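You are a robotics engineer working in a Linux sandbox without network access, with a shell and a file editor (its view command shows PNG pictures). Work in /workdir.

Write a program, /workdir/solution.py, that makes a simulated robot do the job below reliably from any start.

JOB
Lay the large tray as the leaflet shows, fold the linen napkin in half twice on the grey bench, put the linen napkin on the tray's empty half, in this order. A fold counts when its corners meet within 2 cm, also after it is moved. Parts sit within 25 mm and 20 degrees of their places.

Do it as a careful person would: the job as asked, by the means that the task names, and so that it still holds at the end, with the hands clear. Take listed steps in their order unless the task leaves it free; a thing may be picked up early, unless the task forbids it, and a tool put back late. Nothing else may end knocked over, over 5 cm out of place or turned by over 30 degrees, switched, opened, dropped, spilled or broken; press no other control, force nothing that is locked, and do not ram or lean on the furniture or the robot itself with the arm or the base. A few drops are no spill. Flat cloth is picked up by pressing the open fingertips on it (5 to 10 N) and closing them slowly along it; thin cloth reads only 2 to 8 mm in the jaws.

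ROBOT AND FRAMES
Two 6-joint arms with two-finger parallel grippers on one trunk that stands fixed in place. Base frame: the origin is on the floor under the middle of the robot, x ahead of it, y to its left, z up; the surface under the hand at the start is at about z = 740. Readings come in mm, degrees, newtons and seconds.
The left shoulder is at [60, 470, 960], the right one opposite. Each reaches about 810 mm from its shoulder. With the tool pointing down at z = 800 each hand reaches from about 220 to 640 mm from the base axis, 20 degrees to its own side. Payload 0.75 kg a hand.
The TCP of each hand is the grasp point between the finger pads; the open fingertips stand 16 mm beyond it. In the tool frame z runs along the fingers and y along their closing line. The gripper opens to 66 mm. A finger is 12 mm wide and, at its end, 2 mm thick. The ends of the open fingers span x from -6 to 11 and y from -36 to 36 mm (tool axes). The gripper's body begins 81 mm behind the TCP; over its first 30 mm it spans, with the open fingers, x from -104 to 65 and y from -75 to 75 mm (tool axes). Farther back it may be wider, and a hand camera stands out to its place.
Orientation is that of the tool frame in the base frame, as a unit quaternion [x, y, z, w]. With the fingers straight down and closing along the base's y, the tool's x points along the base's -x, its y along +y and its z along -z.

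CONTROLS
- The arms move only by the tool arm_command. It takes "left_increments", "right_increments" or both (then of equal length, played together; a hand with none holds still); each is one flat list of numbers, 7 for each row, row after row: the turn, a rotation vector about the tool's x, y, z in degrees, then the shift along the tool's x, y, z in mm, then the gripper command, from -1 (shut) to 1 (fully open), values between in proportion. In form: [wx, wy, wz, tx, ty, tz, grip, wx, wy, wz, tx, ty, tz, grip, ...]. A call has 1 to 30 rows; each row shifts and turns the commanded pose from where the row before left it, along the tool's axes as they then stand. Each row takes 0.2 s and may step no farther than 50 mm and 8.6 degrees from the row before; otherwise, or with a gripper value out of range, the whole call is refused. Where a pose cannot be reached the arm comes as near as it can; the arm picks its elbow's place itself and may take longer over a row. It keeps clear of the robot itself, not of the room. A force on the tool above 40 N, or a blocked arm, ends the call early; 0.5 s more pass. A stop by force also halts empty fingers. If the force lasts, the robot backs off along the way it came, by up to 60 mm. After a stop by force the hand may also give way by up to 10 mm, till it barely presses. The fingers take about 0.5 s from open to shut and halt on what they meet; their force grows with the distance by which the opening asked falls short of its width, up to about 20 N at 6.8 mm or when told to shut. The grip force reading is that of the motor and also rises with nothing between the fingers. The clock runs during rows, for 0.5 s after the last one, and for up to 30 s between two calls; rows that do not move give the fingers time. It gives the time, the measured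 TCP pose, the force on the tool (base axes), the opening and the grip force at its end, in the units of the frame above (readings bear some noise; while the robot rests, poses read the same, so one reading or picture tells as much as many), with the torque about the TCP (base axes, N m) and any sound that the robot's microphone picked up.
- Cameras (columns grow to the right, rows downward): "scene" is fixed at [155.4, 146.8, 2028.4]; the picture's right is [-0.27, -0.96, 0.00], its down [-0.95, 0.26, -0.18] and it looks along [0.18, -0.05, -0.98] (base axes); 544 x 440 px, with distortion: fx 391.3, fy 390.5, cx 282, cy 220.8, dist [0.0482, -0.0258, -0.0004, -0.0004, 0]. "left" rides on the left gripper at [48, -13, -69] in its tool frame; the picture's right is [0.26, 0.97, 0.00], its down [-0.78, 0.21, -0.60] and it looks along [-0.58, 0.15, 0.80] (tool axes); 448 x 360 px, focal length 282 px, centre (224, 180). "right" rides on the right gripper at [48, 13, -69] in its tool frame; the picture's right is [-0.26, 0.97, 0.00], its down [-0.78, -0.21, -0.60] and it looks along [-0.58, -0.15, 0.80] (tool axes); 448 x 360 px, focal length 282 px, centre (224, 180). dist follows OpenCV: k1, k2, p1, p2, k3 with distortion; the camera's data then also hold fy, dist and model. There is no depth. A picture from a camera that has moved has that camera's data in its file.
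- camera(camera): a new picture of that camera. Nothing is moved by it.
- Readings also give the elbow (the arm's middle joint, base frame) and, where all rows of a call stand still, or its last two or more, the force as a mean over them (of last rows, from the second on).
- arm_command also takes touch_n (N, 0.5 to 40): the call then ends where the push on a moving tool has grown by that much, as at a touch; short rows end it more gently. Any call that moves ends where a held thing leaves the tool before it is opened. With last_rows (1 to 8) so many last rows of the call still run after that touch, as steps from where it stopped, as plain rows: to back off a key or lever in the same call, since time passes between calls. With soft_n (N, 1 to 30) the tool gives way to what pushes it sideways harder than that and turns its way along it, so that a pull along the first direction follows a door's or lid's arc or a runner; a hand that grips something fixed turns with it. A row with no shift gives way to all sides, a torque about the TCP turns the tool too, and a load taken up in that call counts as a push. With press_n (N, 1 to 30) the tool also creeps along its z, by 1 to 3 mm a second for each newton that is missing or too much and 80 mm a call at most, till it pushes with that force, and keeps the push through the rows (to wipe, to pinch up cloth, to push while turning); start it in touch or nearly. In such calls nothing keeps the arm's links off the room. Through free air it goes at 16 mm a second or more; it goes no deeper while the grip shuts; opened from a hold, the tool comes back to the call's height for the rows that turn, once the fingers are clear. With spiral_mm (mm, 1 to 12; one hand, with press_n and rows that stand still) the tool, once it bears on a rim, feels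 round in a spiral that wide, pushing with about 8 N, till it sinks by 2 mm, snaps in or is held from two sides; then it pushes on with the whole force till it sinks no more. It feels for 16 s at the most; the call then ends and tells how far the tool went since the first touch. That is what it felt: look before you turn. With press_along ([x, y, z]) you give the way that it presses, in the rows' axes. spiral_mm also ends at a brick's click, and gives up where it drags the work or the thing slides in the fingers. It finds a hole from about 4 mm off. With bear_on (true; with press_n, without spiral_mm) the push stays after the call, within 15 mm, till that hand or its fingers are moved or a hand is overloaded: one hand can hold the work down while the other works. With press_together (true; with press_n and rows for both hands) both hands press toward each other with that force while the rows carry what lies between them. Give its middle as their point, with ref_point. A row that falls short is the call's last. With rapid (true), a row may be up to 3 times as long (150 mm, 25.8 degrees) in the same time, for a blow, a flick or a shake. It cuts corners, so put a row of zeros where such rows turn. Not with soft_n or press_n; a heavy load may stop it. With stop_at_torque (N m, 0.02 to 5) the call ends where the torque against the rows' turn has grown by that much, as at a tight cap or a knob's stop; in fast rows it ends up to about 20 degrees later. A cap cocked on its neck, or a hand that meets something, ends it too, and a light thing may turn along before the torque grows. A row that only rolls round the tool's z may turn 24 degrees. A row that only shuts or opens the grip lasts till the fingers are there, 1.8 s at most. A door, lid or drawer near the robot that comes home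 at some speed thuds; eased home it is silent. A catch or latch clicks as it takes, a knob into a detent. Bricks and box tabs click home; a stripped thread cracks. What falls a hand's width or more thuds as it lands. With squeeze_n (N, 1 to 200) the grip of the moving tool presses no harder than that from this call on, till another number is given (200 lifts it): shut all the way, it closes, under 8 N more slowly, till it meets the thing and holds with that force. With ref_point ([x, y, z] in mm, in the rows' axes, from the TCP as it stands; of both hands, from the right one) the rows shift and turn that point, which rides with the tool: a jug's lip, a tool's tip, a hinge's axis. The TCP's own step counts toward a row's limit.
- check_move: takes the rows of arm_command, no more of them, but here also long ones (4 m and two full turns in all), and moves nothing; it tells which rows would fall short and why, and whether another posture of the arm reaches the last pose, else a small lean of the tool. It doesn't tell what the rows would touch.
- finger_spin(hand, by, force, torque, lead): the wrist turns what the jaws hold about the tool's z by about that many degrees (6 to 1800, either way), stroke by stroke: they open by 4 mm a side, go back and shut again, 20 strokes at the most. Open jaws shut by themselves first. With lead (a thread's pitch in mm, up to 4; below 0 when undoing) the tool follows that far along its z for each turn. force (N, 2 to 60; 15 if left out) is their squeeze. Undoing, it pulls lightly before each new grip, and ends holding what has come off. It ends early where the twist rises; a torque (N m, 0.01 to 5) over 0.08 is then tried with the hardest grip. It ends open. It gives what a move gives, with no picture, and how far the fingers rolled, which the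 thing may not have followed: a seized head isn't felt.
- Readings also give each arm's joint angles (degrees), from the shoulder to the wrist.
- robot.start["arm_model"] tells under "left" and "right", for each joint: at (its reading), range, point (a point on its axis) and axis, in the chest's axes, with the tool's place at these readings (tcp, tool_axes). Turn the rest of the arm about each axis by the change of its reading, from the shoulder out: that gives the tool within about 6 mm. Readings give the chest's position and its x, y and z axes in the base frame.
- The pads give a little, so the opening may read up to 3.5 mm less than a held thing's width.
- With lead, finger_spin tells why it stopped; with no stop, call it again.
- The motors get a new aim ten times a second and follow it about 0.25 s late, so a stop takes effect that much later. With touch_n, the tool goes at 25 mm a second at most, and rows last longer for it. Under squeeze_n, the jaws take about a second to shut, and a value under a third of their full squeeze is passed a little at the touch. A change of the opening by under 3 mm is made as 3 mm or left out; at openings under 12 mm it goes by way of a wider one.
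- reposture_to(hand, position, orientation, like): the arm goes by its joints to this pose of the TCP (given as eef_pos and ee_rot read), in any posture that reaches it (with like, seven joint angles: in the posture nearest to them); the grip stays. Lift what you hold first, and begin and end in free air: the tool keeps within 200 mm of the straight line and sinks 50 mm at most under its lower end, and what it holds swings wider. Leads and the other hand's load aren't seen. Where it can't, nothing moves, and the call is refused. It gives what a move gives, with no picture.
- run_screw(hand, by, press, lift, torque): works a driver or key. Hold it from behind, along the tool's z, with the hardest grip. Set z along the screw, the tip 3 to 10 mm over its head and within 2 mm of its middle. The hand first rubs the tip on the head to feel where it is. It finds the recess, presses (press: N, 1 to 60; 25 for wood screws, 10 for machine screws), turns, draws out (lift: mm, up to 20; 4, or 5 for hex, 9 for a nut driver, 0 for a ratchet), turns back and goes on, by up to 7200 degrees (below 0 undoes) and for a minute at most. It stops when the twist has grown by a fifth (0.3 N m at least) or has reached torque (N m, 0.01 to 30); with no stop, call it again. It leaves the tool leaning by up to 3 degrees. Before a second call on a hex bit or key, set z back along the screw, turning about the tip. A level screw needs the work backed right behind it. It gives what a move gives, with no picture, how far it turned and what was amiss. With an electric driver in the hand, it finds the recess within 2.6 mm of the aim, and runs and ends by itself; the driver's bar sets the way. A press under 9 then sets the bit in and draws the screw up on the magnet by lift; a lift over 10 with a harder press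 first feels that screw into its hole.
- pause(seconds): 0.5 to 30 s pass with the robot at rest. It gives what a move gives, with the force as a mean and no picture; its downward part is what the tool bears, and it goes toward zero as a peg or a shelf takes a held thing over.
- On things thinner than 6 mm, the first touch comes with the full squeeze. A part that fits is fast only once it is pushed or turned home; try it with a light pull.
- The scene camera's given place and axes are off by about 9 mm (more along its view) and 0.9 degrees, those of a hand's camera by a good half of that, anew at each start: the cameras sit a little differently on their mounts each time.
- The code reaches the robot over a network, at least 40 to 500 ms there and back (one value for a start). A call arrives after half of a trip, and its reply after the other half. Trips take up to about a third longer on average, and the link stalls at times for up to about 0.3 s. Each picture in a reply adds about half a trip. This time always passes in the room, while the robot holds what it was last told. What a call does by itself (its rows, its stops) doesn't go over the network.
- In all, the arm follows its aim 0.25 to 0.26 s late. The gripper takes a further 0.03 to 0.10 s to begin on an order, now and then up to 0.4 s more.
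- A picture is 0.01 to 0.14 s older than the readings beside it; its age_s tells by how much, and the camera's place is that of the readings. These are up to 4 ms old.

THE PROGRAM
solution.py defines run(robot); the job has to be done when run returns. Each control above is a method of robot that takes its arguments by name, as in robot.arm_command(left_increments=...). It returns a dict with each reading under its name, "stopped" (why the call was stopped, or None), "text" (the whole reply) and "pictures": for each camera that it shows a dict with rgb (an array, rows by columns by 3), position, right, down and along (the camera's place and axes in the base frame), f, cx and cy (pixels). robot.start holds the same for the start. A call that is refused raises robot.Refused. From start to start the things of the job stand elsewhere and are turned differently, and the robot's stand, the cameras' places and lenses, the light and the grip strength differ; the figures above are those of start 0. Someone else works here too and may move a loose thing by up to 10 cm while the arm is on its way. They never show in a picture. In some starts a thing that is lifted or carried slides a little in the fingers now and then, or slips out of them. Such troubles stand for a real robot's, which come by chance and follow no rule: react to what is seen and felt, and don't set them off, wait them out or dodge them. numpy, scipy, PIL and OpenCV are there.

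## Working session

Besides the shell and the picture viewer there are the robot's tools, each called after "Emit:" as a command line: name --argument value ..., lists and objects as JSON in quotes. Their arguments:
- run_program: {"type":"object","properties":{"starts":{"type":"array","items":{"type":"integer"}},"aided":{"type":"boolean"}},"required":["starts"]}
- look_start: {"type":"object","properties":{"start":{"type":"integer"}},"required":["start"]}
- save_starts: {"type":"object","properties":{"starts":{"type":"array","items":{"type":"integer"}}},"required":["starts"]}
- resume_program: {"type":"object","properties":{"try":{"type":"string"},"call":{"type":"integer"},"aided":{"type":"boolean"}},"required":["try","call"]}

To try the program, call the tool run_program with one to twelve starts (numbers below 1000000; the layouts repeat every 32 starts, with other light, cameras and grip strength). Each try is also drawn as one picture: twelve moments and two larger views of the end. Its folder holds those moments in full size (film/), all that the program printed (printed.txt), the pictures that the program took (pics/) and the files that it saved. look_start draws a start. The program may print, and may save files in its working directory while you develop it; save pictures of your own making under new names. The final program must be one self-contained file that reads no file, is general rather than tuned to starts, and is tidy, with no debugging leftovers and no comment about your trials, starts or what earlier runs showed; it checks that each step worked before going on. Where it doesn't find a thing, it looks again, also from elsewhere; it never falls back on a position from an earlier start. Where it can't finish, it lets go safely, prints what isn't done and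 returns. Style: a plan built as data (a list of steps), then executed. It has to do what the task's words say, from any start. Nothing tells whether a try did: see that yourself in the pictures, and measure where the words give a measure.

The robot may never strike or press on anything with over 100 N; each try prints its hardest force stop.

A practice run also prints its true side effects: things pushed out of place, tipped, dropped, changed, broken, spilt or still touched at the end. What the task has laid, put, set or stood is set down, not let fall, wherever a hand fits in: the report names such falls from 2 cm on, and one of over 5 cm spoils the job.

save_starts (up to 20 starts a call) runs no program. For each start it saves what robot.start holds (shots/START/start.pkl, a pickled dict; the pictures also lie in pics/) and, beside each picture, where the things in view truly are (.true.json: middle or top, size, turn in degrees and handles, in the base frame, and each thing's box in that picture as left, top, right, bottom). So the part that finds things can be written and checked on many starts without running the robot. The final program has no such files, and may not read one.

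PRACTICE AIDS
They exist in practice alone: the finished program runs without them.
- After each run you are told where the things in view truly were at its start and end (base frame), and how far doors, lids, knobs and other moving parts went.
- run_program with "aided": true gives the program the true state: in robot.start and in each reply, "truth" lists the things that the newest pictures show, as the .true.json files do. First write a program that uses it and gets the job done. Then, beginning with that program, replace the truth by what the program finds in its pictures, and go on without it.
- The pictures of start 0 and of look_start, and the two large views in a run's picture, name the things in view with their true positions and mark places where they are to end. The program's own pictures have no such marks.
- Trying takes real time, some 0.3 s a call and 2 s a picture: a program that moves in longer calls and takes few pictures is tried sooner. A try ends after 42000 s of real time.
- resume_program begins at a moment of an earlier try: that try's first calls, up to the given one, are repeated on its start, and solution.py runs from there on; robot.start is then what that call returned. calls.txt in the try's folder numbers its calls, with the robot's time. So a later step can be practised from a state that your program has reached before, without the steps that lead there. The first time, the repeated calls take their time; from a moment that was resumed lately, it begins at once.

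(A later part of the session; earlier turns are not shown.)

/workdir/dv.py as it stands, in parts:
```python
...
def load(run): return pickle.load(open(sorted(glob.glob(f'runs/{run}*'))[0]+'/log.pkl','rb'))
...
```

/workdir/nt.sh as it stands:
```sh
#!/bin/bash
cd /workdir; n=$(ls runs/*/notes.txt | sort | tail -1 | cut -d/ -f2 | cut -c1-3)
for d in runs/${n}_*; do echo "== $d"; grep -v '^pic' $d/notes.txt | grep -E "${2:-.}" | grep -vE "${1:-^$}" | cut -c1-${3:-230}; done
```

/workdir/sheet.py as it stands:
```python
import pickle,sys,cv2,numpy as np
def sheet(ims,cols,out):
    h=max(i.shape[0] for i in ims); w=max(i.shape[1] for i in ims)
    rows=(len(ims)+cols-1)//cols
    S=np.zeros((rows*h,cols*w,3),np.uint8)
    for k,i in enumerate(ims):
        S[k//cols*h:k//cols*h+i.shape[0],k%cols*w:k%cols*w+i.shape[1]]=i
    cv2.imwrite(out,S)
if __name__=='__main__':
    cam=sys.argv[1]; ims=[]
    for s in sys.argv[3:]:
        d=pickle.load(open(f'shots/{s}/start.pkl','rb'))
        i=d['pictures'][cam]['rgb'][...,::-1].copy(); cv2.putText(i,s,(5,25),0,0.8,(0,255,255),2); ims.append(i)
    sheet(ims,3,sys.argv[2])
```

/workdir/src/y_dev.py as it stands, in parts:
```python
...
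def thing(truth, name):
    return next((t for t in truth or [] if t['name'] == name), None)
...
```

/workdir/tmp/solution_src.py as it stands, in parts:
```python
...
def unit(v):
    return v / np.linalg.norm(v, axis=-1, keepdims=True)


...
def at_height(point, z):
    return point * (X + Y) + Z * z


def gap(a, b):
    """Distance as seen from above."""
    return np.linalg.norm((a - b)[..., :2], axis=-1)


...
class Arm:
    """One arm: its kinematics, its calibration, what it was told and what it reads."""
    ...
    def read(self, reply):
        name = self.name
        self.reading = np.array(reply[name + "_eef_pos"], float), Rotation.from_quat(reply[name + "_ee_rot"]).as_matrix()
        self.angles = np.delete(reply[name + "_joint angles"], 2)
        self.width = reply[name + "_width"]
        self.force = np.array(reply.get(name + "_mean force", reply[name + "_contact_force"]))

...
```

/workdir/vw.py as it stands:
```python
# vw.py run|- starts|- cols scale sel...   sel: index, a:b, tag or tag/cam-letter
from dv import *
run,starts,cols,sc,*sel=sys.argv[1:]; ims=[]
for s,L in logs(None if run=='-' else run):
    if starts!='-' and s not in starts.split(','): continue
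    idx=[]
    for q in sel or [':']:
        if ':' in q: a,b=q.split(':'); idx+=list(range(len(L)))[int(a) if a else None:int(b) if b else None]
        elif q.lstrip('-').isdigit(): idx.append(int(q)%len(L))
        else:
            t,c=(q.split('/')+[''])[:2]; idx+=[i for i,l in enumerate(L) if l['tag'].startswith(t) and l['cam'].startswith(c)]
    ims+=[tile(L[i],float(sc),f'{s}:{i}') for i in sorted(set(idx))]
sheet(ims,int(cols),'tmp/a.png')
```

```bash
cd /workdir; ./nt.sh '^$' 'variant|carry|^pinch|RESULT|^<run|Error|Refused|REL' 150 | sed -E 's/pinch (l|r)[a-z]* level/\1/; s/ None//; s/REL //' | tr -s ' '
```

```text
== runs/021_start1
l -0.68 slide [ 4. -1.8 0.3] w 1.8
r -0.17 slide [7.8 4.3 0.1] w 1.7
RESULT1 [-9. 2.] [0. 3.] 0.47
variant hang 56 35
r 0.32 slide [5.5 4.8 0.3] w 2.0
pinched spread 235 back [-112 -108 120 121] side [64 67 48 39] down [ 1 -1 1 0] 0.37 [65.7, 2.0]
hang spread 59 back [-10 -32 16 27] side [44 57 59 51] down [118 103 102 101] 0.09 [65.7, 2.1]
laid spread 28 back [125 106 118 119] side [38 59 51 42] down [-3 0 -2 -2] 0.22 [65.7, 2.1]
end spread 29 back [85 66 76 77] side [38 59 51 44] down [-4 0 -2 -2] 0.23 [65.7, 65.8]
carry 50 56 0 35 -80.22
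r -0.23 slide [ 3.4 2.7 -1.9] w 4.8
final spread 30 back [23 1 12 9] side [54 74 68 61] down [-6 0 -5 -5] 0.18 [65.7, 65.9]
== runs/021_start101
l -0.07 slide [ 7.1 -4.9 0.5] w 1.8
r -0.52 slide [4.8 1.5 1.2] w 1.8
RESULT1 [ 7. -5.] [ 2. -6.] 0.47
variant flip 34 24 6 40
l -5.64 slide [-14.9 34.6 1.6] w 33.0
pinched spread 285 back [-12 -6 268 273] side [-36 -41 -43 -45] down [ 0 -1 0 -1] 0.46 [33.0, 66.0]
laid spread 286 back [246 239 -35 -40] side [33 40 33 35] down [3 2 3 2] 0.46 [0.0, 66.0]
end spread 286 back [-210 -204 70 75] side [-46 -53 -63 -65] down [3 2 3 2] 0.46 [66.0, 66.0]
carry 60 50 6 125 -87.95
r 5.42 slide [3. 2.2 0.2] w 1.8
final spread 280 back [-50 -56 221 206] side [-65 -48 -65 -82] down [-20 -31 8 8] 0.45 [66.0, 65.6]
== runs/021_start11
l 0.14 slide [ 7.4 -5.1 1.4] w 1.5
r -0.43 slide [3.5 1.8 2.1] w 0.0
<run_path>.Trouble: lost [1.5, 0.0]
== runs/021_start33
l -0.33 slide [ 5.1 -3.1 0.6] w 1.6
r -0.12 slide [ 8.1 3.4 -0.8] w 1.7
RESULT1 [-9. 3.] [-4. 3.] 0.46
variant hang 62 35
r 0.07 slide [ 6.4 3.5 -1.1] w 2.0
pinched spread 219 back [-102 -101 113 116] side [74 66 58 49] down [0 1 0 1] 0.35 [65.4, 2.0]
hang spread 41 back [-7 2 33 33] side [68 54 66 58] down [93 95 84 91] 0.08 [65.4, 2.0]
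laid spread 21 back [104 110 108 113] side [60 40 56 47] down [ 0 -1 -1 -1] 0.21 [65.4, 2.0]
end spread 21 back [64 70 69 74] side [60 40 56 47] down [ 0 -1 -1 -1] 0.23 [65.4, 65.8]
carry 50 42 6 60 -87.92
r 5.54 slide [ 1.3 2.2 -1.3] w 2.1
final spread 22 back [47 50 42 50] side [62 48 69 61] down [ 0 -1 -1 -1] 0.22 [65.4, 65.9]
== runs/021_start37
l -0.41 slide [ 2.6 -2.8 1.4] w 1.7
r -0.33 slide [2.8 2.1 1.3] w 1.7
RESULT1 [ 7. -1.] [ 9. -1.] 0.47
variant flip 36 42 0 25
l 0.21 slide [ 4.6 -6.6 0.3] w 1.7
pinched spread 250 back [-16 -24 224 224] side [-15 -15 -41 -52] down [0 1 1 1] 0.43 [1.7, 65.3]
laid spread 164 back [116 20 -45 -48] side [62 20 38 48] down [ 0 -20 3 3] 0.29 [1.7, 65.3]
end spread 172 back [-107 5 63 65] side [-98 -59 -81 -91] down [ 0 -18 3 3] 0.3 [66.0, 65.3]
carry 50 42 6 60 -68.12
r 6.35 slide [3. 9. 0.7] w 1.7
final spread 162 back [-73 25 86 87] side [-64 -8 -34 -46] down [ -3 -19 0 0] 0.27 [66.0, 65.6]
== runs/021_start41
l 0.17 slide [ 9.4 -4.7 1.2] w 1.6
r 0.07 slide [ 5.9 6. -0.1] w 1.6
RESULT1 [-1. -8.] [-12. -8.] 0.44
variant flip 52 58 0 60
l -1.35 slide [-3.5 4.2 2.6] w 52.0
pinched spread 285 back [-36 -28 242 249] side [-61 -59 -61 -48] down [ 1 -7 1 0] 0.44 [52.0, 65.8]
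laid spread 285 back [216 208 -62 -69] side [66 63 66 51] down [ 3 -4 3 2] 0.44 [0.0, 65.8]
end spread 285 back [-220 -212 53 62] side [-30 -29 -82 -69] down [ 3 -4 3 2] 0.44 [66.0, 65.8]
carry 60 50 6 125 -76.73
r 5.61 slide [ 3.4 4.4 -1. ] w 1.6
final spread 278 back [-82 -76 183 192] side [-45 -45 -99 -88] down [-14 -13 8 7] 0.42 [66.0, 66.0]
== runs/021_start43
l -0.42 slide [ 4.1 -1.9 -0.4] w 1.7
r -0.24 slide [4.5 4.1 0.9] w 1.7
RESULT1 [ 4. -6.] [ 5. -2.] 0.43
variant flip 34 24 10 25
l -10.43 slide [-13.9 31.6 1.2] w 33.6
pinched spread 281 back [-10 -4 270 271] side [-23 -26 -18 -23] down [ 0 -1 -2 -3] 0.43 [33.6, 66.1]
laid spread 282 back [251 245 -29 -31] side [27 31 20 24] down [2 2 1 0] 0.43 [0.0, 66.1]
end spread 282 back [-215 -209 65 67] side [-59 -63 -63 -67] down [2 2 1 0] 0.43 [65.8, 66.1]
carry 50 42 6 60 -85.16
r 5.29 slide [-0.2 2.9 0.1] w 1.7
final spread 279 back [-72 -68 201 204] side [-43 -50 -75 -80] down [-1 0 6 5] 0.41 [65.8, 66.1]
== runs/021_start5
l -0.42 slide [ 2.1 -2.6 0.7] w 1.5
r -0.47 slide [3.1 4.1 0.8] w 1.5
RESULT1 [-1. -4.] [-6. -3.] 0.45
variant flip 44 50 0 40
l -0.43 slide [ 0.7 -0.8 -0.6] w 2.0
pinched spread 257 back [-23 -21 229 234] side [-22 -25 -47 -40] down [1 0 1 0] 0.41 [2.0, 66.0]
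laid spread 162 back [106 17 -49 -51] side [76 23 44 37] down [ -1 -12 3 2] 0.29 [2.0, 66.0]
end spread 167 back [-105 -3 57 60] side [-95 -48 -74 -67] down [ -3 -10 3 2] 0.3 [65.8, 66.0]
carry 50 56 0 35 -66.08
r 0.39 slide [ 2.8 10. -1.6] w 2.0
final spread 139 back [-93 -14 45 29] side [-67 -12 -53 -59] down [ -8 -13 -5 -9] 0.24 [65.8, 65.8]
== runs/021_start65
l -0.35 slide [ 1.9 -2.7 -1.1] w 1.7
r -0.58 slide [ 4. 1.2 -0.3] w 1.5
RESULT1 [-1. 1.] [1. 1.] 0.47
variant hang 56 25
r 0.11 slide [ 4. 4.6 -0.4] w 2.0
pinched spread 213 back [-99 -89 111 114] side [73 81 72 69] down [ 1 -1 1 0] 0.38 [65.5, 2.0]
hang spread 34 back [ -3 -16 11 18] side [67 70 75 75] down [96 89 94 91] 0.09 [65.5, 2.0]
laid spread 20 back [103 88 106 107] side [64 77 73 71] down [ 0 0 0 -1] 0.22 [65.5, 2.0]
end spread 20 back [62 47 63 63] side [65 78 73 72] down [ 0 0 0 -1] 0.23 [65.5, 65.9]
carry 40 30 10 35 -96.71
r 9.45 slide [ 3.1 5.1 -0.7] w 1.5
final spread 17 back [68 59 70 68] side [42 57 50 49] down [ 0 0 -1 -1] 0.23 [65.5, 65.9]
== runs/021_start69
l -0.61 slide [ 5.1 -3. 0.5] w 1.0
r -0.22 slide [4.9 3.5 0.9] w 0.0
<run_path>.Trouble: lost [1.0, 0.0]
== runs/021_start9
l -0.2 slide [ 3.4 -2. 0.6] w 1.5
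r -0.35 slide [3.7 1.8 1.4] w 1.9
RESULT1 [-6. -2.] [-6. -2.] 0.46
variant flip 52 44 4 55
l -4.43 slide [-21.8 41.3 1.7] w 48.3
pinched spread 281 back [-21 -19 259 260] side [-56 -50 -59 -53] down [-1 -6 0 -1] 0.46 [48.3, 66.1]
laid spread 282 back [212 210 -69 -69] side [56 49 44 37] down [ 2 -1 3 2] 0.46 [0.0, 66.1]
end spread 282 back [-201 -198 78 80] side [-34 -28 -68 -61] down [ 2 -1 3 2] 0.46 [66.1, 66.1]
carry 40 30 10 35 -80.95
r 9.8 slide [4.4 6.1 0.6] w 1.5
final spread 277 back [-65 -64 210 211] side [-55 -49 -77 -71] down [-11 -10 8 7] 0.45 [66.1, 65.4]
== runs/021_start97
l -0.18 slide [ 4.7 -3.1 -1.1] w 1.6
r -0.08 slide [ 6.7 5.6 -0.5] w 1.6
RESULT1 [-2. 0.] [0. 0.] 0.47
variant hang 62 25
r -0.27 slide [ 4. 3.7 -0.5] w 1.8
pinched spread 219 back [-110 -110 109 106] side [69 70 64 61] down [1 0 1 0] 0.37 [66.0, 1.8]
hang spread 52 back [-17 -25 22 24] side [58 60 63 64] down [103 101 99 85] 0.08 [66.0, 1.8]
laid spread 9 back [92 90 99 90] side [73 75 77 77] down [-1 0 -1 -1] 0.21 [66.0, 1.8]
end spread 13 back [27 26 33 20] side [71 73 76 79] down [-1 0 -1 -1] 0.22 [66.0, 66.0]
carry 60 50 6 125 -102.42
r 3.89 slide [-2.2 -6.4 -0.9] w 31.6 stopped in row 11 (right hand): the held thing left the tool; the commanded pose is now the measu
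final spread 33 back [30 30 30 4] side [55 58 66 75] down [-1 -1 0 0] 0.2 [66.0, 66.0]
```

```bash
cd /workdir; python3 vw.py 021 1,33,65,97 6 0.62 2mid 2laid 2end/r 3shut 3mid 3end
```

```text
(no output)
```

View /workdir/tmp/a.png

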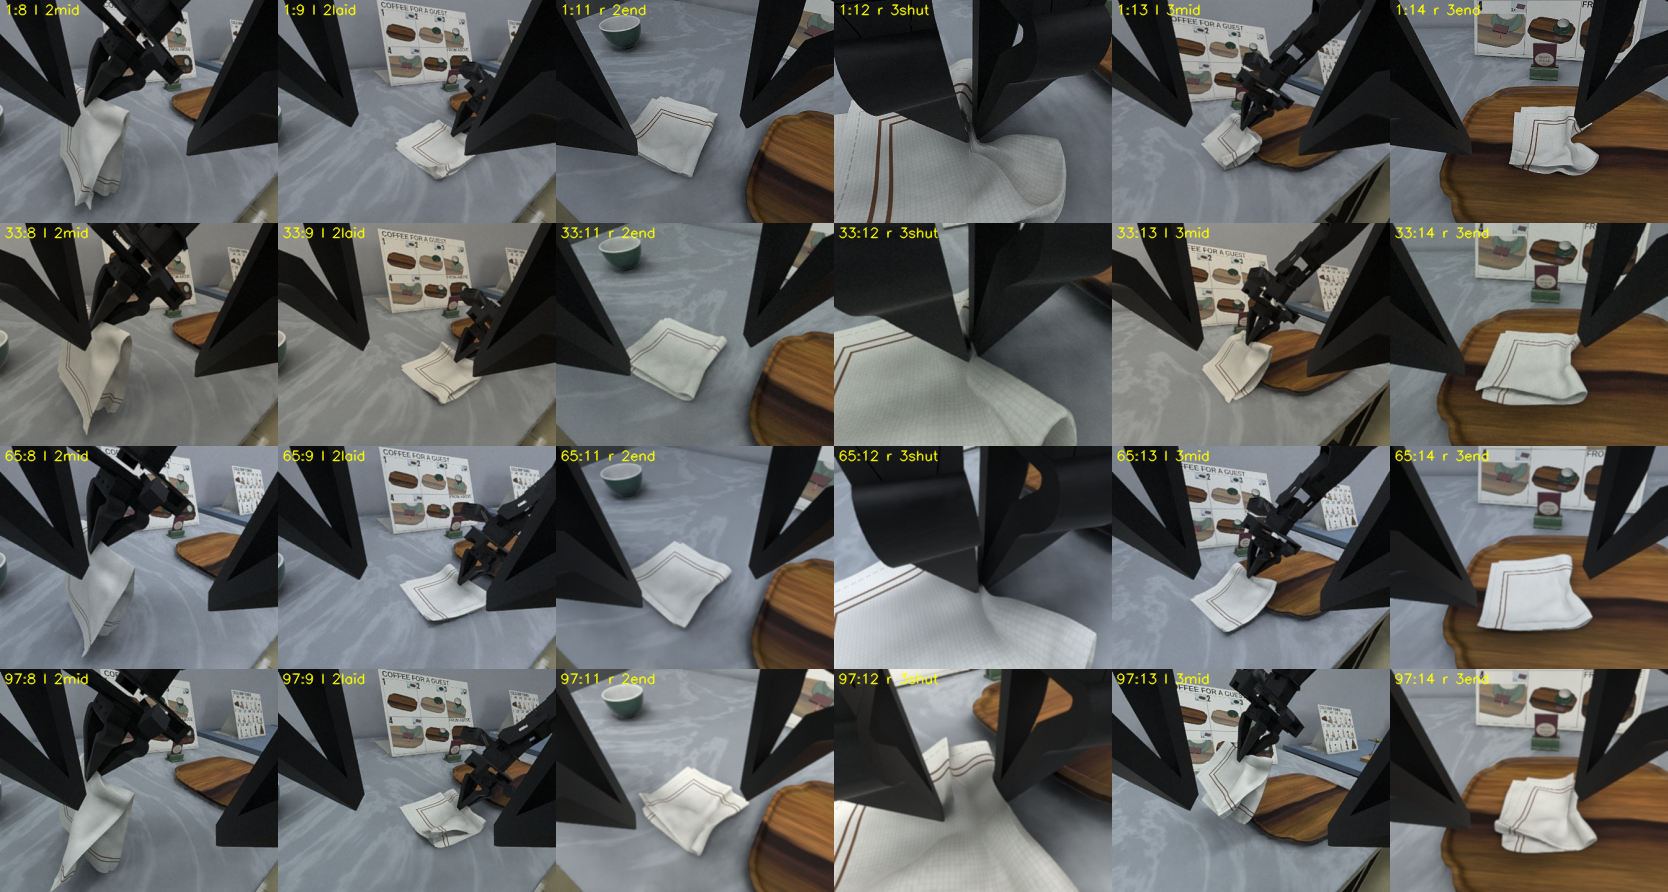

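```bash
cd /workdir; python3 vw.py 021 5,37,9,41 6 0.62 2shut 2mid 2laid 2end; cp tmp/a.png tmp/b.png;  python3 vw.py 021 69,11,5,101 6 0.62 1shut
```

```text
(no output)
```

View /workdir/tmp/b.png

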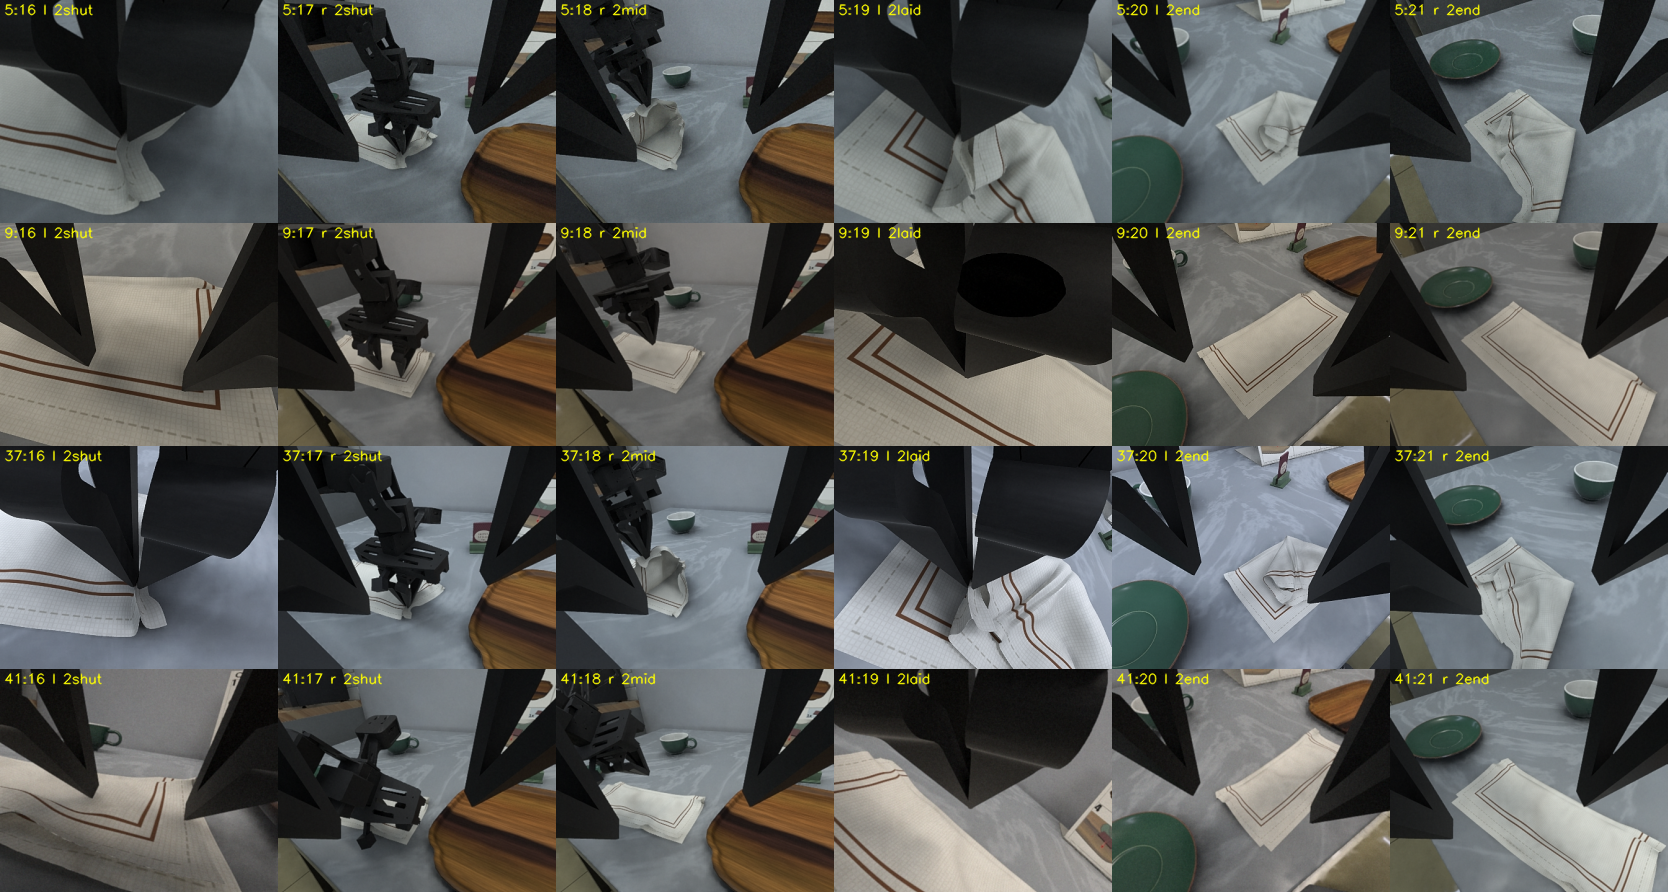

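View /workdir/tmp/a.png

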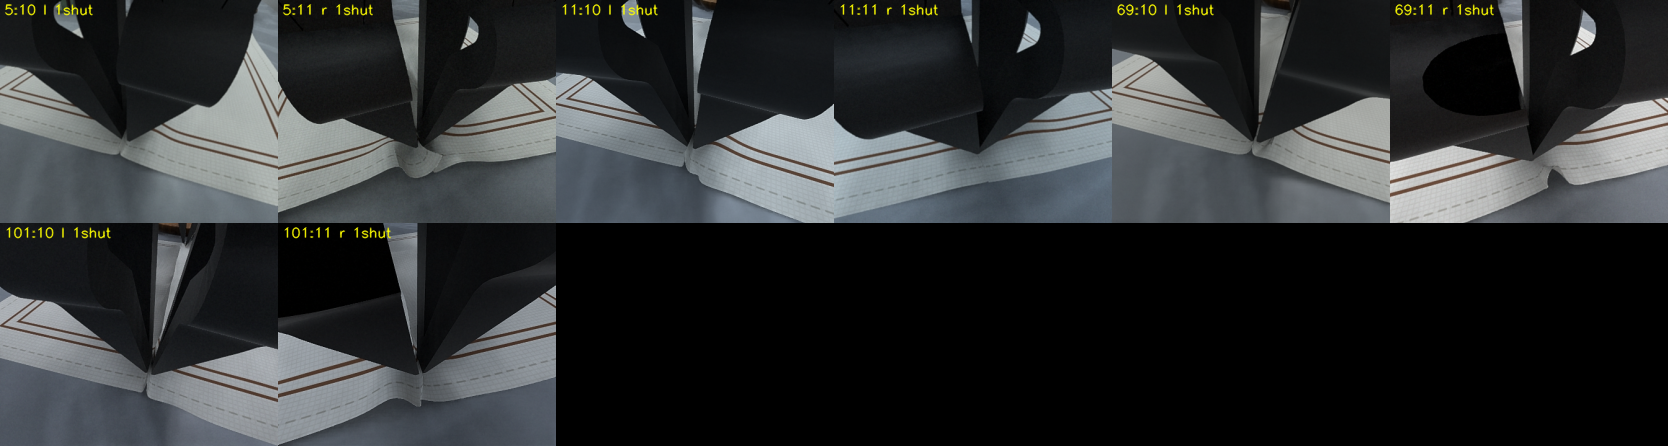

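```bash
cd /workdir
for d in runs/019_*; do echo "== $d"; grep -E 'variant|REL|RESULT|^pinch' $d/notes.txt | sed -E 's/pinch (l|r)[a-z]* level/\1/; s/ None//; s/REL //' | tr -s ' ' | cut -c1-130; done | grep -vE '^(l|r) ' | head -90; which gcc cc g++ clang; python3 -c "import numba" ; python3 -c "import mujoco"
```

```text
== runs/019_start0
variant 40 two 48 0
RESULT1 [-1. 1.] [0. 1.] 0.46
RESULT_slid [-8. 12.] [-3. 3.] 0.33
pinched spread 176 back [ 77 92 -76 -84] side [105 86 93 97] down [8 8 8 4] 0.3 [1.9, 0.0]
hang spread 96 back [ 9 -7 -48 -9] side [78 -8 47 64] down [104 144 144 110] 0.12 [1.9, 0.0]
laid0 spread 84 back [ 93 112 89 97] side [88 6 51 79] down [12 13 13 13] 0.19 [1.6, 0.0]
hang spread 87 back [ 21 -18 -15 17] side [80 20 26 91] down [103 136 138 100] 0.11 [1.6, 0.0]
laid1 spread 85 back [ 92 121 96 91] side [84 6 50 85] down [11 12 12 12] 0.19 [1.6, 0.0]
hang spread 100 back [ 26 -13 -15 32] side [79 12 24 91] down [ 99 135 139 94] 0.11 [1.6, 0.0]
laid2 spread 103 back [ 92 166 95 88] side [86 22 48 90] down [11 12 12 12] 0.21 [1.6, 0.0]
end spread 103 back [ 91 165 94 87] side [88 24 49 91] down [-1 0 0 0] 0.21 [65.6, 65.6]
== runs/019_start1
variant 40 one 56 0
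RESULT1 [-1. 8.] [-3. 3.] 0.44
pinched spread 236 back [ 114 108 -117 -122] side [51 50 44 45] down [4 0 4 3] 0.36 [65.9, 2.0]
hang spread 66 back [ 0 46 -17 -18] side [51 43 46 51] down [123 104 117 119] 0.06 [65.9, 2.0]
laid0 spread 22 back [118 109 107 104] side [53 55 35 46] down [ 9 -1 8 9] 0.21 [65.9, 2.0]
hang spread 44 back [10 48 7 8] side [52 45 34 45] down [122 103 113 113] 0.08 [65.9, 2.0]
laid1 spread 22 back [116 107 106 105] side [55 57 35 45] down [10 6 9 10] 0.21 [65.9, 2.0]
hang spread 40 back [10 44 7 8] side [53 48 35 44] down [122 104 113 114] 0.07 [65.9, 2.0]
laid2 spread 22 back [118 109 109 109] side [53 55 33 42] down [6 3 5 6] 0.22 [65.9, 2.0]
end spread 23 back [119 109 109 109] side [55 58 35 44] down [ 0 -3 -1 0] 0.22 [65.9, 65.9]
== runs/019_start128
variant 48 one 48 10
== runs/019_start129
variant 48 two 56 10
RESULT1 [-2. 5.] [2. 5.] 0.44
RESULT_slid [ -1. -14.] [-5. 4.] 0.34
pinched spread 146 back [ 85 76 -47 -57] side [ 86 96 115 119] down [ 7 7 7 -3] 0.3 [2.0, 0.0]
hang spread 46 back [ 30 34 2 -11] side [ 82 92 93 100] down [97 81 84 88] 0.09 [2.0, 0.0]
laid2 spread 21 back [91 81 81 79] side [ 86 95 87 100] down [ 1 4 5 12] 0.18 [2.0, 0.0]
hang spread 32 back [32 36 12 6] side [80 90 86 94] down [98 84 90 93] 0.09 [2.0, 0.0]
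laid0 spread 22 back [90 79 80 76] side [ 87 97 84 101] down [ 2 6 11 12] 0.18 [2.0, 0.0]
hang spread 25 back [29 34 15 11] side [82 92 84 96] down [98 82 89 90] 0.09 [2.0, 0.0]
laid1 spread 17 back [89 79 82 78] side [85 95 79 96] down [ 4 7 11 12] 0.18 [2.0, 0.0]
end spread 18 back [90 82 82 78] side [83 93 78 95] down [-7 -5 -2 0] 0.18 [65.8, 66.0]
== runs/019_start161
variant 56 one 66 10
RESULT1 [-7. 0.] [-5. 3.] 0.45
pinched spread 214 back [ 105 108 -103 -107] side [34 40 40 40] down [0 3 2 3] 0.32 [65.4, 2.1]
hang spread 50 back [ 38 26 -12 -3] side [41 51 47 41] down [100 104 99 108] 0.07 [65.4, 2.1]
laid1 spread 19 back [108 107 90 102] side [38 46 43 30] down [12 13 13 12] 0.2 [65.4, 2.1]
hang spread 47 back [46 37 -1 10] side [40 48 46 30] down [ 98 102 98 105] 0.08 [65.4, 2.1]
laid2 spread 24 back [106 106 91 103] side [41 49 48 27] down [3 5 6 3] 0.2 [65.4, 2.1]
hang spread 29 back [43 33 15 17] side [42 49 46 29] down [ 99 103 96 104] 0.07 [65.4, 2.1]
laid0 spread 25 back [108 106 91 103] side [39 48 45 23] down [6 9 9 6] 0.2 [65.4, 1.9]
end spread 26 back [67 68 53 65] side [50 58 54 32] down [-2 0 0 -2] 0.22 [65.4, 65.7]
== runs/019_start193
variant 56 one 56 10
RESULT1 [2. 4.] [5. 4.] 0.46
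pinched spread 203 back [ 100 97 -101 -103] side [67 62 59 58] down [4 3 4 3] 0.36 [65.9, 2.2]
hang spread 44 back [ 24 23 -11 -18] side [72 69 59 60] down [ 98 94 102 102] 0.07 [65.9, 2.2]
laid1 spread 33 back [98 92 99 76] side [73 69 50 49] down [11 10 11 11] 0.22 [65.9, 2.2]
hang spread 41 back [29 28 -2 -6] side [72 69 58 56] down [ 98 93 102 85] 0.08 [65.9, 2.2]
laid2 spread 30 back [98 92 99 76] side [72 69 52 51] down [5 4 5 5] 0.22 [65.9, 2.2]
hang spread 39 back [31 29 0 0] side [72 69 57 57] down [97 92 98 78] 0.07 [65.9, 2.2]
laid0 spread 30 back [98 94 97 74] side [70 67 51 52] down [9 8 9 9] 0.22 [65.9, 2.2]
end spread 31 back [98 94 97 74] side [75 71 56 56] down [ 0 -1 0 0] 0.22 [65.9, 65.9]
== runs/019_start32
variant 48 one 56 0
RESULT1 [9. 2.] [13. 2.] 0.47
pinched spread 207 back [ 104 101 -103 -102] side [63 53 63 55] down [1 0 4 3] 0.35 [65.9, 2.2]
hang spread 35 back [ 11 15 -11 -19] side [67 56 57 59] down [109 105 105 96] 0.08 [65.9, 2.2]
laid2 spread 52 back [107 96 101 55] side [64 62 40 61] down [9 5 9 9] 0.2 [65.9, 1.9]
hang spread 51 back [12 29 -7 -1] side [61 55 45 61] down [112 101 103 63] 0.08 [65.9, 1.9]
laid0 spread 53 back [109 99 100 56] side [60 58 41 61] down [8 0 8 8] 0.2 [65.9, 1.9]
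hang spread 51 back [14 29 -5 1] side [59 53 44 61] down [112 102 103 63] 0.08 [65.9, 1.9]
laid1 spread 53 back [110 99 101 57] side [59 58 38 60] down [7 0 9 9] 0.2 [65.9, 1.9]
end spread 54 back [78 67 69 24] side [68 67 47 66] down [-1 -8 0 0] 0.21 [65.9, 65.9]
== runs/019_start33
variant 48 one 66 0
RESULT1 [-4. 6.] [10. 6.] 0.47
pinched spread 226 back [ 115 101 -102 -111] side [41 56 54 40] down [3 3 3 3] 0.34 [65.5, 2.0]
hang spread 25 back [ 6 8 -8 -4] side [53 61 59 41] down [112 103 99 111] 0.07 [65.5, 2.0]
laid2 spread 33 back [110 101 90 108] side [53 62 60 32] down [1 2 7 5] 0.22 [65.5, 2.0]
hang spread 33 back [11 10 0 3] side [51 60 61 33] down [112 103 93 110] 0.07 [65.5, 2.0]
laid0 spread 31 back [112 101 90 106] side [50 60 57 31] down [0 1 9 6] 0.21 [65.5, 2.0]
hang spread 34 back [11 9 -3 3] side [50 60 61 32] down [113 104 94 110] 0.07 [65.5, 2.0]
laid1 spread 32 back [112 101 90 106] side [49 60 58 31] down [0 2 9 6] 0.21 [65.5, 2.0]
end spread 32 back [111 102 93 109] side [54 63 61 34] down [-8 -7 0 -3] 0.22 [65.5, 66.0]
== runs/019_start64
variant 56 one 56 0
RESULT1 [-15. 5.] [-6. 6.] 0.45
pinched spread 226 back [ 108 96 -110 -117] side [41 59 51 50] down [0 2 2 3] 0.34 [65.8, 2.0]
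hang spread 30 back [ 11 11 -15 -5] side [46 63 59 59] down [111 102 104 114] 0.06 [65.8, 2.0]
laid1 spread 22 back [107 95 93 108] side [49 67 59 53] down [14 15 16 15] 0.21 [65.8, 2.0]
hang spread 33 back [20 18 -9 9] side [48 66 61 58] down [108 98 100 113] 0.07 [65.8, 2.0]
laid2 spread 22 back [108 97 99 109] side [47 66 58 55] down [-1 1 5 3] 0.21 [65.8, 2.0]
hang spread 23 back [20 18 4 13] side [47 65 62 59] down [109 99 101 112] 0.06 [65.8, 2.0]which: no gcc in (/usr/local/sbin:/usr/local/bin:/usr/sbin:/usr/bin:/sbin:/bin)
which: no cc in (/usr/local/sbin:/usr/local/bin:/usr/sbin:/usr/bin:/sbin:/bin)
which: no g++ in (/usr/local/sbin:/usr/local/bin:/usr/sbin:/usr/bin:/sbin:/bin)
which: no clang in (/usr/local/sbin:/usr/local/bin:/usr/sbin:/usr/bin:/sbin:/bin)
Traceback (most recent call last):
  File "<string>", line 1, in <module>
    import numba
ModuleNotFoundError: No module named 'numba'
```

```bash
cd /workdir; python3 -c "import mujoco; print(mujoco.__version__)"; python3 -m pip list 2>/dev/null | head -50
```

```text
3.10.0
```

```bash
cd /workdir; cat dv.py; cat > an5.py <<'E'
from dv import *
import glob,re,os
def tipof(a):
    arm=Arm.__new__(Arm); arm.__dict__.update(a); p,R=arm.pose; return p+R[:,2]*16,R,arm
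rows=[]
for d in sorted(glob.glob('runs/01[4-9]_*')+glob.glob('runs/02*')):
    if not os.path.exists(d+'/log.pkl'): continue
    L=pickle.load(open(d+'/log.pkl','rb'))
    def get(tag):
        for l in L:
            if l['tag']==tag:
                t=thing(l['truth'],'linen napkin')
                if t: return l,np.array(t['own_corners'])
        return None,None
    l0,c0=get('start'); l1,c1=get('1shut'); l2,c2=get('1hang'); l3,c3=get('1laid'); l4,c4=get('1end')
    if any(x is None for x in (c1,c3,c4,c0)): continue
    txt=open(d+'/notes.txt').read(); m=re.search(r'variant (\d+)',txt); op=36 if '021' in d else (int(m.group(1)) if m and '019' in d else 30)
    dd=unit(at_height((tipof(l3['arms']['left'])[0]+tipof(l3['arms']['right'])[0])/2-c3.mean(0),0))
    out=[]
    for n in ('left','right'):
        tip,R,arm=tipof(l1['arms'][n]); k=np.argsort(gap(c1,tip))[:2]; k=k[np.argsort((c1[k]@dd))]  # k[0] trailing = top, k[1] leading = bottom
        ln=gap(c1[k],tip); e=unit(c0[k[1]]-c0[k[0]]); al=np.abs((c1[k]-tip)@e)
        mv=(c1[k]-c0[k])@e
        fin=(c4[k[1]]-c4[k[0]]); out.append((op,al[0]-al[1],ln[0]-ln[1],al.sum(),fin@dd,fin@np.cross(Z,dd),mv[0],mv[1],arm.width))
    rows+=out; print(d[5:],op,'+x' if dd[0]>0 else '-x',' | '.join('%5.1f %5.1f sum %3.0f fin %5.1f side %5.1f mv %3.0f %3.0f w%.1f'%o[1:] for o in out))
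r=np.array(rows); r=r[np.abs(r[:,4])<25]; print(np.polyfit(r[:,1],r[:,4],1),np.std(r[:,4]),np.std(r[:,4]-r[:,1]),np.mean(r[:,4]-r[:,1]))
E
python3 an5.py
```

```text
import glob,sys,time
src=''.join(open(f).read() for f in sorted(glob.glob('src/[a-y]_*.py')))
src=src.replace('__CAL__','{}').replace('__STATE__','None')
exec(compile(src,'solution_src','exec'))
open('tmp/solution_src.py','w').write(src)
from sheet import sheet
def load(run): return pickle.load(open(sorted(glob.glob(f'runs/{run}*'))[0]+'/log.pkl','rb'))
def arm_of(l,name=None):
    a=Arm.__new__(Arm); a.__dict__.update(l['arms'][name or l['cam']]); return a
def view_of(l):
    v=View(l['pic'])
    if l['cam']=='scene': return v.shifted(l['scene_error'])
    a=arm_of(l); return a.calibrated(v,a.angles,a.errors)
def canvas(v,sc=1):
    return cv2.resize(v.rgb[...,::-1].astype(np.uint8),None,fx=sc,fy=sc,interpolation=cv2.INTER_CUBIC)
def dots(im,px,col=(0,0,255),sc=1,r=1):
    for p in np.reshape(px,(-1,2)):
        if np.all(np.abs(p)<3000): cv2.circle(im,tuple(np.int32(((p+.5)*sc-.5)*16)),int(r*16),col,-1,cv2.LINE_AA,4)
def last(n=None):
    n=n or sorted(glob.glob('runs/*/log.pkl'))[-1].split('/')[1][:3]
    return sorted(glob.glob(f'runs/{n}*'),key=lambda r:int(r.split('start')[1].split('_')[0]))
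def logs(n=None): return [(r.split('start')[1],pickle.load(open(r+'/log.pkl','rb'))) for r in last(n) if glob.glob(r+'/log.pkl')]
def tile(l,sc,label=''):
    im=l['pic']['rgb'][...,::-1].copy()
    im=cv2.rotate(im,cv2.ROTATE_180) if l['cam']!='scene' else cv2.resize(im,(448,360),interpolation=cv2.INTER_AREA)
    im=cv2.resize(im,None,fx=sc,fy=sc,interpolation=cv2.INTER_AREA if sc<1 else cv2.INTER_CUBIC)
    cv2.putText(im,f"{label} {l['cam'][0]} {l['tag']}",(4,14),0,0.45,(0,255,255),1,cv2.LINE_AA); return im
019_start0 40 -x  -6.4  -5.8 sum 235 fin  -1.0 side   1.0 mv  21 -24 w1.6 |   0.6   0.1 sum 239 fin   0.0 side   1.0 mv  15 -26 w1.6
019_start1 40 -x   3.4   2.8 sum 231 fin   0.9 side  -8.0 mv  16 -33 w1.7 |   1.0   1.5 sum 239 fin   2.9 side  -3.1 mv  12 -29 w1.7
019_start129 48 -x   2.0   0.4 sum 230 fin   1.8 side  -5.1 mv  19 -31 w1.8 |  -5.5  -3.6 sum 228 fin  -2.2 side  -4.9 mv  25 -27 w1.8
019_start161 56 -x  -4.2  -2.4 sum 217 fin  -7.0 side   0.3 mv  30 -33 w1.7 |   6.9   5.3 sum 213 fin  -4.9 side   3.2 mv  25 -42 w1.7
019_start193 56 -x  -5.9  -6.2 sum 220 fin  -2.2 side  -3.9 mv  30 -30 w1.8 | -10.2  -9.5 sum 230 fin  -5.2 side  -3.7 mv  26 -24 w1.8
019_start32 48 -x -13.8 -13.0 sum 225 fin  -9.1 side  -1.8 mv  30 -25 w1.9 |  -4.5  -4.9 sum 234 fin -13.0 side  -1.6 mv  20 -26 w1.9
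019_start33 48 -x  -3.3  -2.2 sum 229 fin  -4.0 side   6.0 mv  24 -27 w1.7 |   6.1   5.2 sum 230 fin  10.0 side   6.0 mv  17 -33 w1.7
019_start64 56 -x -23.0 -21.4 sum 233 fin -14.9 side   5.2 mv  29 -18 w1.5 |  -1.5  -3.5 sum 213 fin  -5.9 side   6.1 mv  27 -40 w1.8
019_start65 56 -x  -0.0  -1.7 sum 220 fin  -4.3 side  -6.8 mv  26 -34 w1.7 | -13.6 -11.8 sum 226 fin -13.3 side  -6.5 mv  30 -24 w1.7
019_start96 40 -x  -4.7  -5.8 sum 233 fin -10.9 side   1.6 mv  20 -27 w1.8 |  -7.7  -6.4 sum 244 fin  -4.9 side   1.3 mv  18 -18 w1.4
019_start97 40 -x   2.6   2.4 sum 237 fin   1.0 side  -0.0 mv  17 -26 w1.6 |   0.8   0.9 sum 239 fin   6.0 side  -0.3 mv  15 -26 w1.6
021_start1 36 -x  -7.4  -6.5 sum 232 fin  -8.9 side   2.4 mv  24 -24 w1.8 |  -1.7  -2.4 sum 236 fin   0.1 side   3.0 mv  15 -29 w1.7
021_start101 36 +x   1.8   3.0 sum 240 fin   1.6 side  -6.1 mv  26 -14 w1.8 |   6.4   5.3 sum 247 fin   6.7 side  -5.4 mv  18 -15 w1.8
021_start33 36 -x   0.1   0.4 sum 240 fin   9.0 side  -3.1 mv  15 -25 w1.6 |  -0.5  -0.8 sum 238 fin   4.0 side  -3.1 mv  13 -29 w1.7
021_start37 36 +x   3.7   5.0 sum 241 fin   9.0 side  -1.3 mv  20 -19 w1.7 |  13.6  12.2 sum 244 fin   7.0 side  -1.2 mv  14 -22 w1.7
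021_start41 36 +x   0.8   2.0 sum 238 fin -12.9 side  -6.4 mv  29 -12 w1.6 |   2.8   1.6 sum 239 fin  -2.0 side  -7.8 mv  25 -15 w1.6
021_start43 36 +x   6.7   6.9 sum 236 fin   4.9 side  -2.3 mv  22 -21 w1.7 |   8.4   7.9 sum 236 fin   3.6 side  -6.2 mv  22 -21 w1.7
021_start5 36 +x  -4.0  -2.9 sum 238 fin  -6.2 side  -2.6 mv  25 -17 w1.5 |   7.3   5.9 sum 229 fin  -1.3 side  -3.9 mv  25 -26 w1.5
021_start65 36 -x  -0.4   0.0 sum 241 fin  -1.0 side   1.0 mv  18 -21 w1.7 |   1.2   0.7 sum 239 fin   1.0 side   1.0 mv  16 -25 w1.5
021_start9 36 +x   4.1   3.3 sum 239 fin  -6.2 side  -1.3 mv  21 -19 w1.5 |  -3.4  -2.9 sum 242 fin  -6.2 side  -1.3 mv  24 -13 w1.9
021_start97 36 -x  -2.0  -1.7 sum 239 fin  -2.0 side   0.1 mv  17 -24 w1.6 |   0.3  -0.0 sum 238 fin   0.0 side   0.0 mv  14 -28 w1.6
[ 0.6 -1.2] 6.276299890342523 5.125192160980749 -0.8732308302379229
```

```bash
cd /workdir; cat > an6.py <<'E'
from dv import *
import glob,re,os
def tipof(a):
    arm=Arm.__new__(Arm); arm.__dict__.update(a); p,R=arm.pose; return p+R[:,2]*16,R,arm
for d in sorted(glob.glob('runs/019_*')+glob.glob('runs/02*')):
    if not os.path.exists(d+'/log.pkl'): continue
    L=pickle.load(open(d+'/log.pkl','rb'))
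    def get(tag):
        for l in L:
            if l['tag']==tag:
                t=thing(l['truth'],'linen napkin')
                if t: return l,np.array(t['own_corners'])
        return None,None
    S=[get(t) for t in ('1shut','1hang','1laid','1end')]
    if any(x[0] is None for x in S): continue
    l3,c3=S[2]; dd=unit(at_height((tipof(l3['arms']['left'])[0]+tipof(l3['arms']['right'])[0])/2-c3.mean(0),0)); s=''
    for n in ('left','right'):
        tip=tipof(S[0][0]['arms'][n])[0]; c1=S[0][1]; k=np.argsort(gap(c1,tip))[:2]; k=k[np.argsort((c1[k]@dd))]
        for l,c in S[:3]:
            tip=tipof(l['arms'][n])[0]; s+=' %3.0f/%3.0f'%tuple(np.linalg.norm(c[k]-tip,axis=1))
        c=S[3][1]; s+=' fin %3.0f  |'%((c[k[1]]-c[k[0]])@dd)
    print(d[5:].ljust(13),s)
E
python3 an6.py; ls runs | cut -c1-3 | uniq -c | tr '\n' ' '; grep -l RESULT runs/01[4-6]*/notes.txt | head -30 | xargs grep -h RESULT | head -40
```

```text
019_start0     117/123 119/121 120/121 fin  -1  | 122/122 120/121 119/119 fin   0  |
019_start1     120/117 112/111 111/111 fin   1  | 123/121 112/112 112/105 fin   3  |
019_start129   118/118 109/111 109/109 fin   2  | 116/119 108/112 111/109 fin  -2  |
019_start161   111/113 100/110 100/106 fin  -7  | 112/107  99/107 100/105 fin  -5  |
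019_start193   110/116 107/112 107/109 fin  -2  | 113/122 109/115 110/115 fin  -5  |
019_start32    109/122 109/119 111/115 fin  -9  | 117/122 108/121 107/119 fin -13  |
019_start33    116/118 113/115 114/115 fin  -4  | 120/115 117/112 116/106 fin  10  |
019_start64    108/129 104/120 103/117 fin -15  | 109/113 108/114 107/113 fin  -6  |
019_start65    112/114 106/111 108/111 fin  -4  | 109/121 104/117 105/116 fin -13  |
019_start96    117/123 110/123 111/122 fin -11  | 121/128 116/123 114/119 fin  -5  |
019_start97    122/120 119/118 119/119 fin   1  | 122/121 121/117 122/115 fin   6  |
021_start1     116/122 112/121 113/120 fin  -9  | 119/122 116/116 118/115 fin   0  |
021_start101   125/122 118/119 121/118 fin   2  | 128/123 119/119 116/111 fin   7  |
021_start33    123/122 120/115 120/112 fin   9  | 122/122 117/113 119/114 fin   4  |
021_start37    126/121 123/120 123/114 fin   9  | 130/118 120/120 121/114 fin   7  |
021_start41    123/121 102/116 108/121 fin -13  | 123/122 108/110 112/105 fin  -2  |
021_start43    124/117 110/110 108/104 fin   5  | 125/117 111/110 107/105 fin   4  |
021_start5     120/123 109/116 111/118 fin  -6  | 121/115 109/118 109/111 fin  -1  |
021_start65    123/123 118/120 120/121 fin  -1  | 122/122 120/120 120/118 fin   1  |
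021_start9     124/121 113/121 118/124 fin  -6  | 122/125 110/121 114/122 fin  -6  |
021_start97    122/123 117/119 117/118 fin  -2  | 122/122 116/118 117/116 fin   0  |
      1 002       1 003       3 004       1 005       4 007       7 009       6 010       6 011       6 012       6 013       6 014       6 015      12 016       1 017       1 018      12 019      12 021 RESULT [ 8. -3.  0.] [ 7. -3.  0.]
RESULT [-8. -1.  1.] [-6. -1.  4.]
RESULT [12. -2.  0.] [10. -2.  0.]
RESULT [ 77. -59.   2.] [210.  40.   0.]
RESULT [-3.  0.  0.] [-2.  1.  1.]
RESULT [5. 7. 5.] [-10.  11.   1.]
RESULT1 [ 0. -1.  1.] [ 8. -3.  1.]
    slide(rig, paths, force); c = view(rig, 'slid', vec(405, -10, 740)); note('RESULT_slid', c[3] - c[0], c[2] - c[1])
RESULT1 [ 1. -2.  1.] [-2. -2.  1.]
RESULT_slid [ 1. -3.  1.] [-2. -3.  1.]
RESULT1 [44. 11. -2.] [182. 150.  -8.]
    slide(rig, paths, force); c = view(rig, 'slid', vec(405, -10, 740)); note('RESULT_slid', c[3] - c[0], c[2] - c[1])
RESULT1 [115.  -4.   0.] [ 2. 28.  0.]
RESULT_slid [  9. -83.  -7.] [22.  1.  0.]
RESULT1 [-14.   3.   2.] [-5.  3.  1.]
    slide(rig, paths, force); c = view(rig, 'slid', vec(405, -10, 740)); note('RESULT_slid', c[3] - c[0], c[2] - c[1])
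RESULT1 [10.  0.  0.] [9. 1. 0.]
    slide(rig, paths, force); c = view(rig, 'slid', vec(405, -10, 740)); note('RESULT_slid', c[3] - c[0], c[2] - c[1])
RESULT1 [3. 1. 2.] [3. 1. 1.]
RESULT_slid [-1.  5.  7.] [-8.  5. -1.]
RESULT2 119.55 [-25.  -59.5   6.8   4.  -23.5 -10.2  19.   51.5   0.8   2.   31.5   2.8]
RESULT3 125.73 [ 16. -43.   8.]
RESULT1 [16. -3.  0.] [10. -3.  0.]
RESULT_slid [ -3. -15.   0.] [ -3. -10.   0.]
RESULT2 124.52 [ 42.2  37.2  -0.8 -12.8  42.2  -0.8 -48.8 -47.8  -0.8  19.2 -31.8   2.2]
RESULT3 97.13 [ 20. -48.   8.]
RESULT1 [-1.  0. -1.] [1. 1. 1.]
RESULT_slid [-1.  0.  1.] [-1.  0.  1.]
RESULT2 144.89 [-65.8   1.8  -3.2  20.2 -66.2   9.8  78.2  17.8  -3.2 -32.8  46.8  -3.2]
RESULT3 122.11 [  8. -46.   7.]
RESULT1 [ 7. -3. -1.] [ 2. -3. -1.]
RESULT_slid [-4. -6. -5.] [-4.  4. -2.]
RESULT1 [-1.  3.  1.] [4. 3. 0.]
RESULT_slid [-6.  0.  1.] [-2.  6.  0.]
RESULT2 64.78 [-15.2   4.   -0.2 -18.2 -10.   -0.2  45.8   0.   -0.2 -12.2   6.    0.8]
RESULT3 64.28 [ 26. -26.   6.]
RESULT1 [-1.  0.  1.] [-2.  1. -1.]
RESULT_slid [-1.  2. -1.] [-1.  0. -1.]
RESULT2 148.52 [-45.  -12.8  -1.2  34.  -91.8   2.8  13.   55.2  -0.2  -2.   49.2  -1.2]
RESULT3 127.4 [ 14. -36.   9.]
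```

```bash
cd /workdir; python3 vw.py 021 65,33,41,43 4 0.8 1hang 1laid 1end; grep -hE '^plan|pitches' runs/021_start{65,33,41,43,5,9}/notes.txt
```

```text
plan 139 [380. -50. 740.] 92.05 -30.0 [np.float64(12.0), np.float64(12.0)] ease [7.2 9.7 9. ]
1 pitches [12.  16.2 12.   7.6]
plan 139 [380. -50. 740.] 92.05 -30.0 [np.float64(12.0), np.float64(12.0)] ease [7.2 9.7 9. ]
1 pitches [12.  16.2 12.   7.6]
plan 60 [420.  50. 740.] 95.32 20.0 [np.float64(12.0), np.float64(24.0)] ease [12.4  5.5  9. ]
1 pitches [12.  18.1 12.   6.9]
plan 328 [380.  50. 740.] 93.08 30.0 [np.float64(-6.0), np.float64(18.0)] ease [4.6 5.9 9. ]
1 pitches [12.  26.2 12.  12.4]
plan 247 [400.  50. 740.] 92.05 30.0 [np.float64(18.0), np.float64(24.0)] ease [5.1 5.2 9. ]
1 pitches [12.  21.5 12.   7.6]
plan 60 [420.  50. 740.] 95.34 20.0 [np.float64(12.0), np.float64(24.0)] ease [12.4  5.5  9. ]
1 pitches [12.  18.3 12.   6.9]
```

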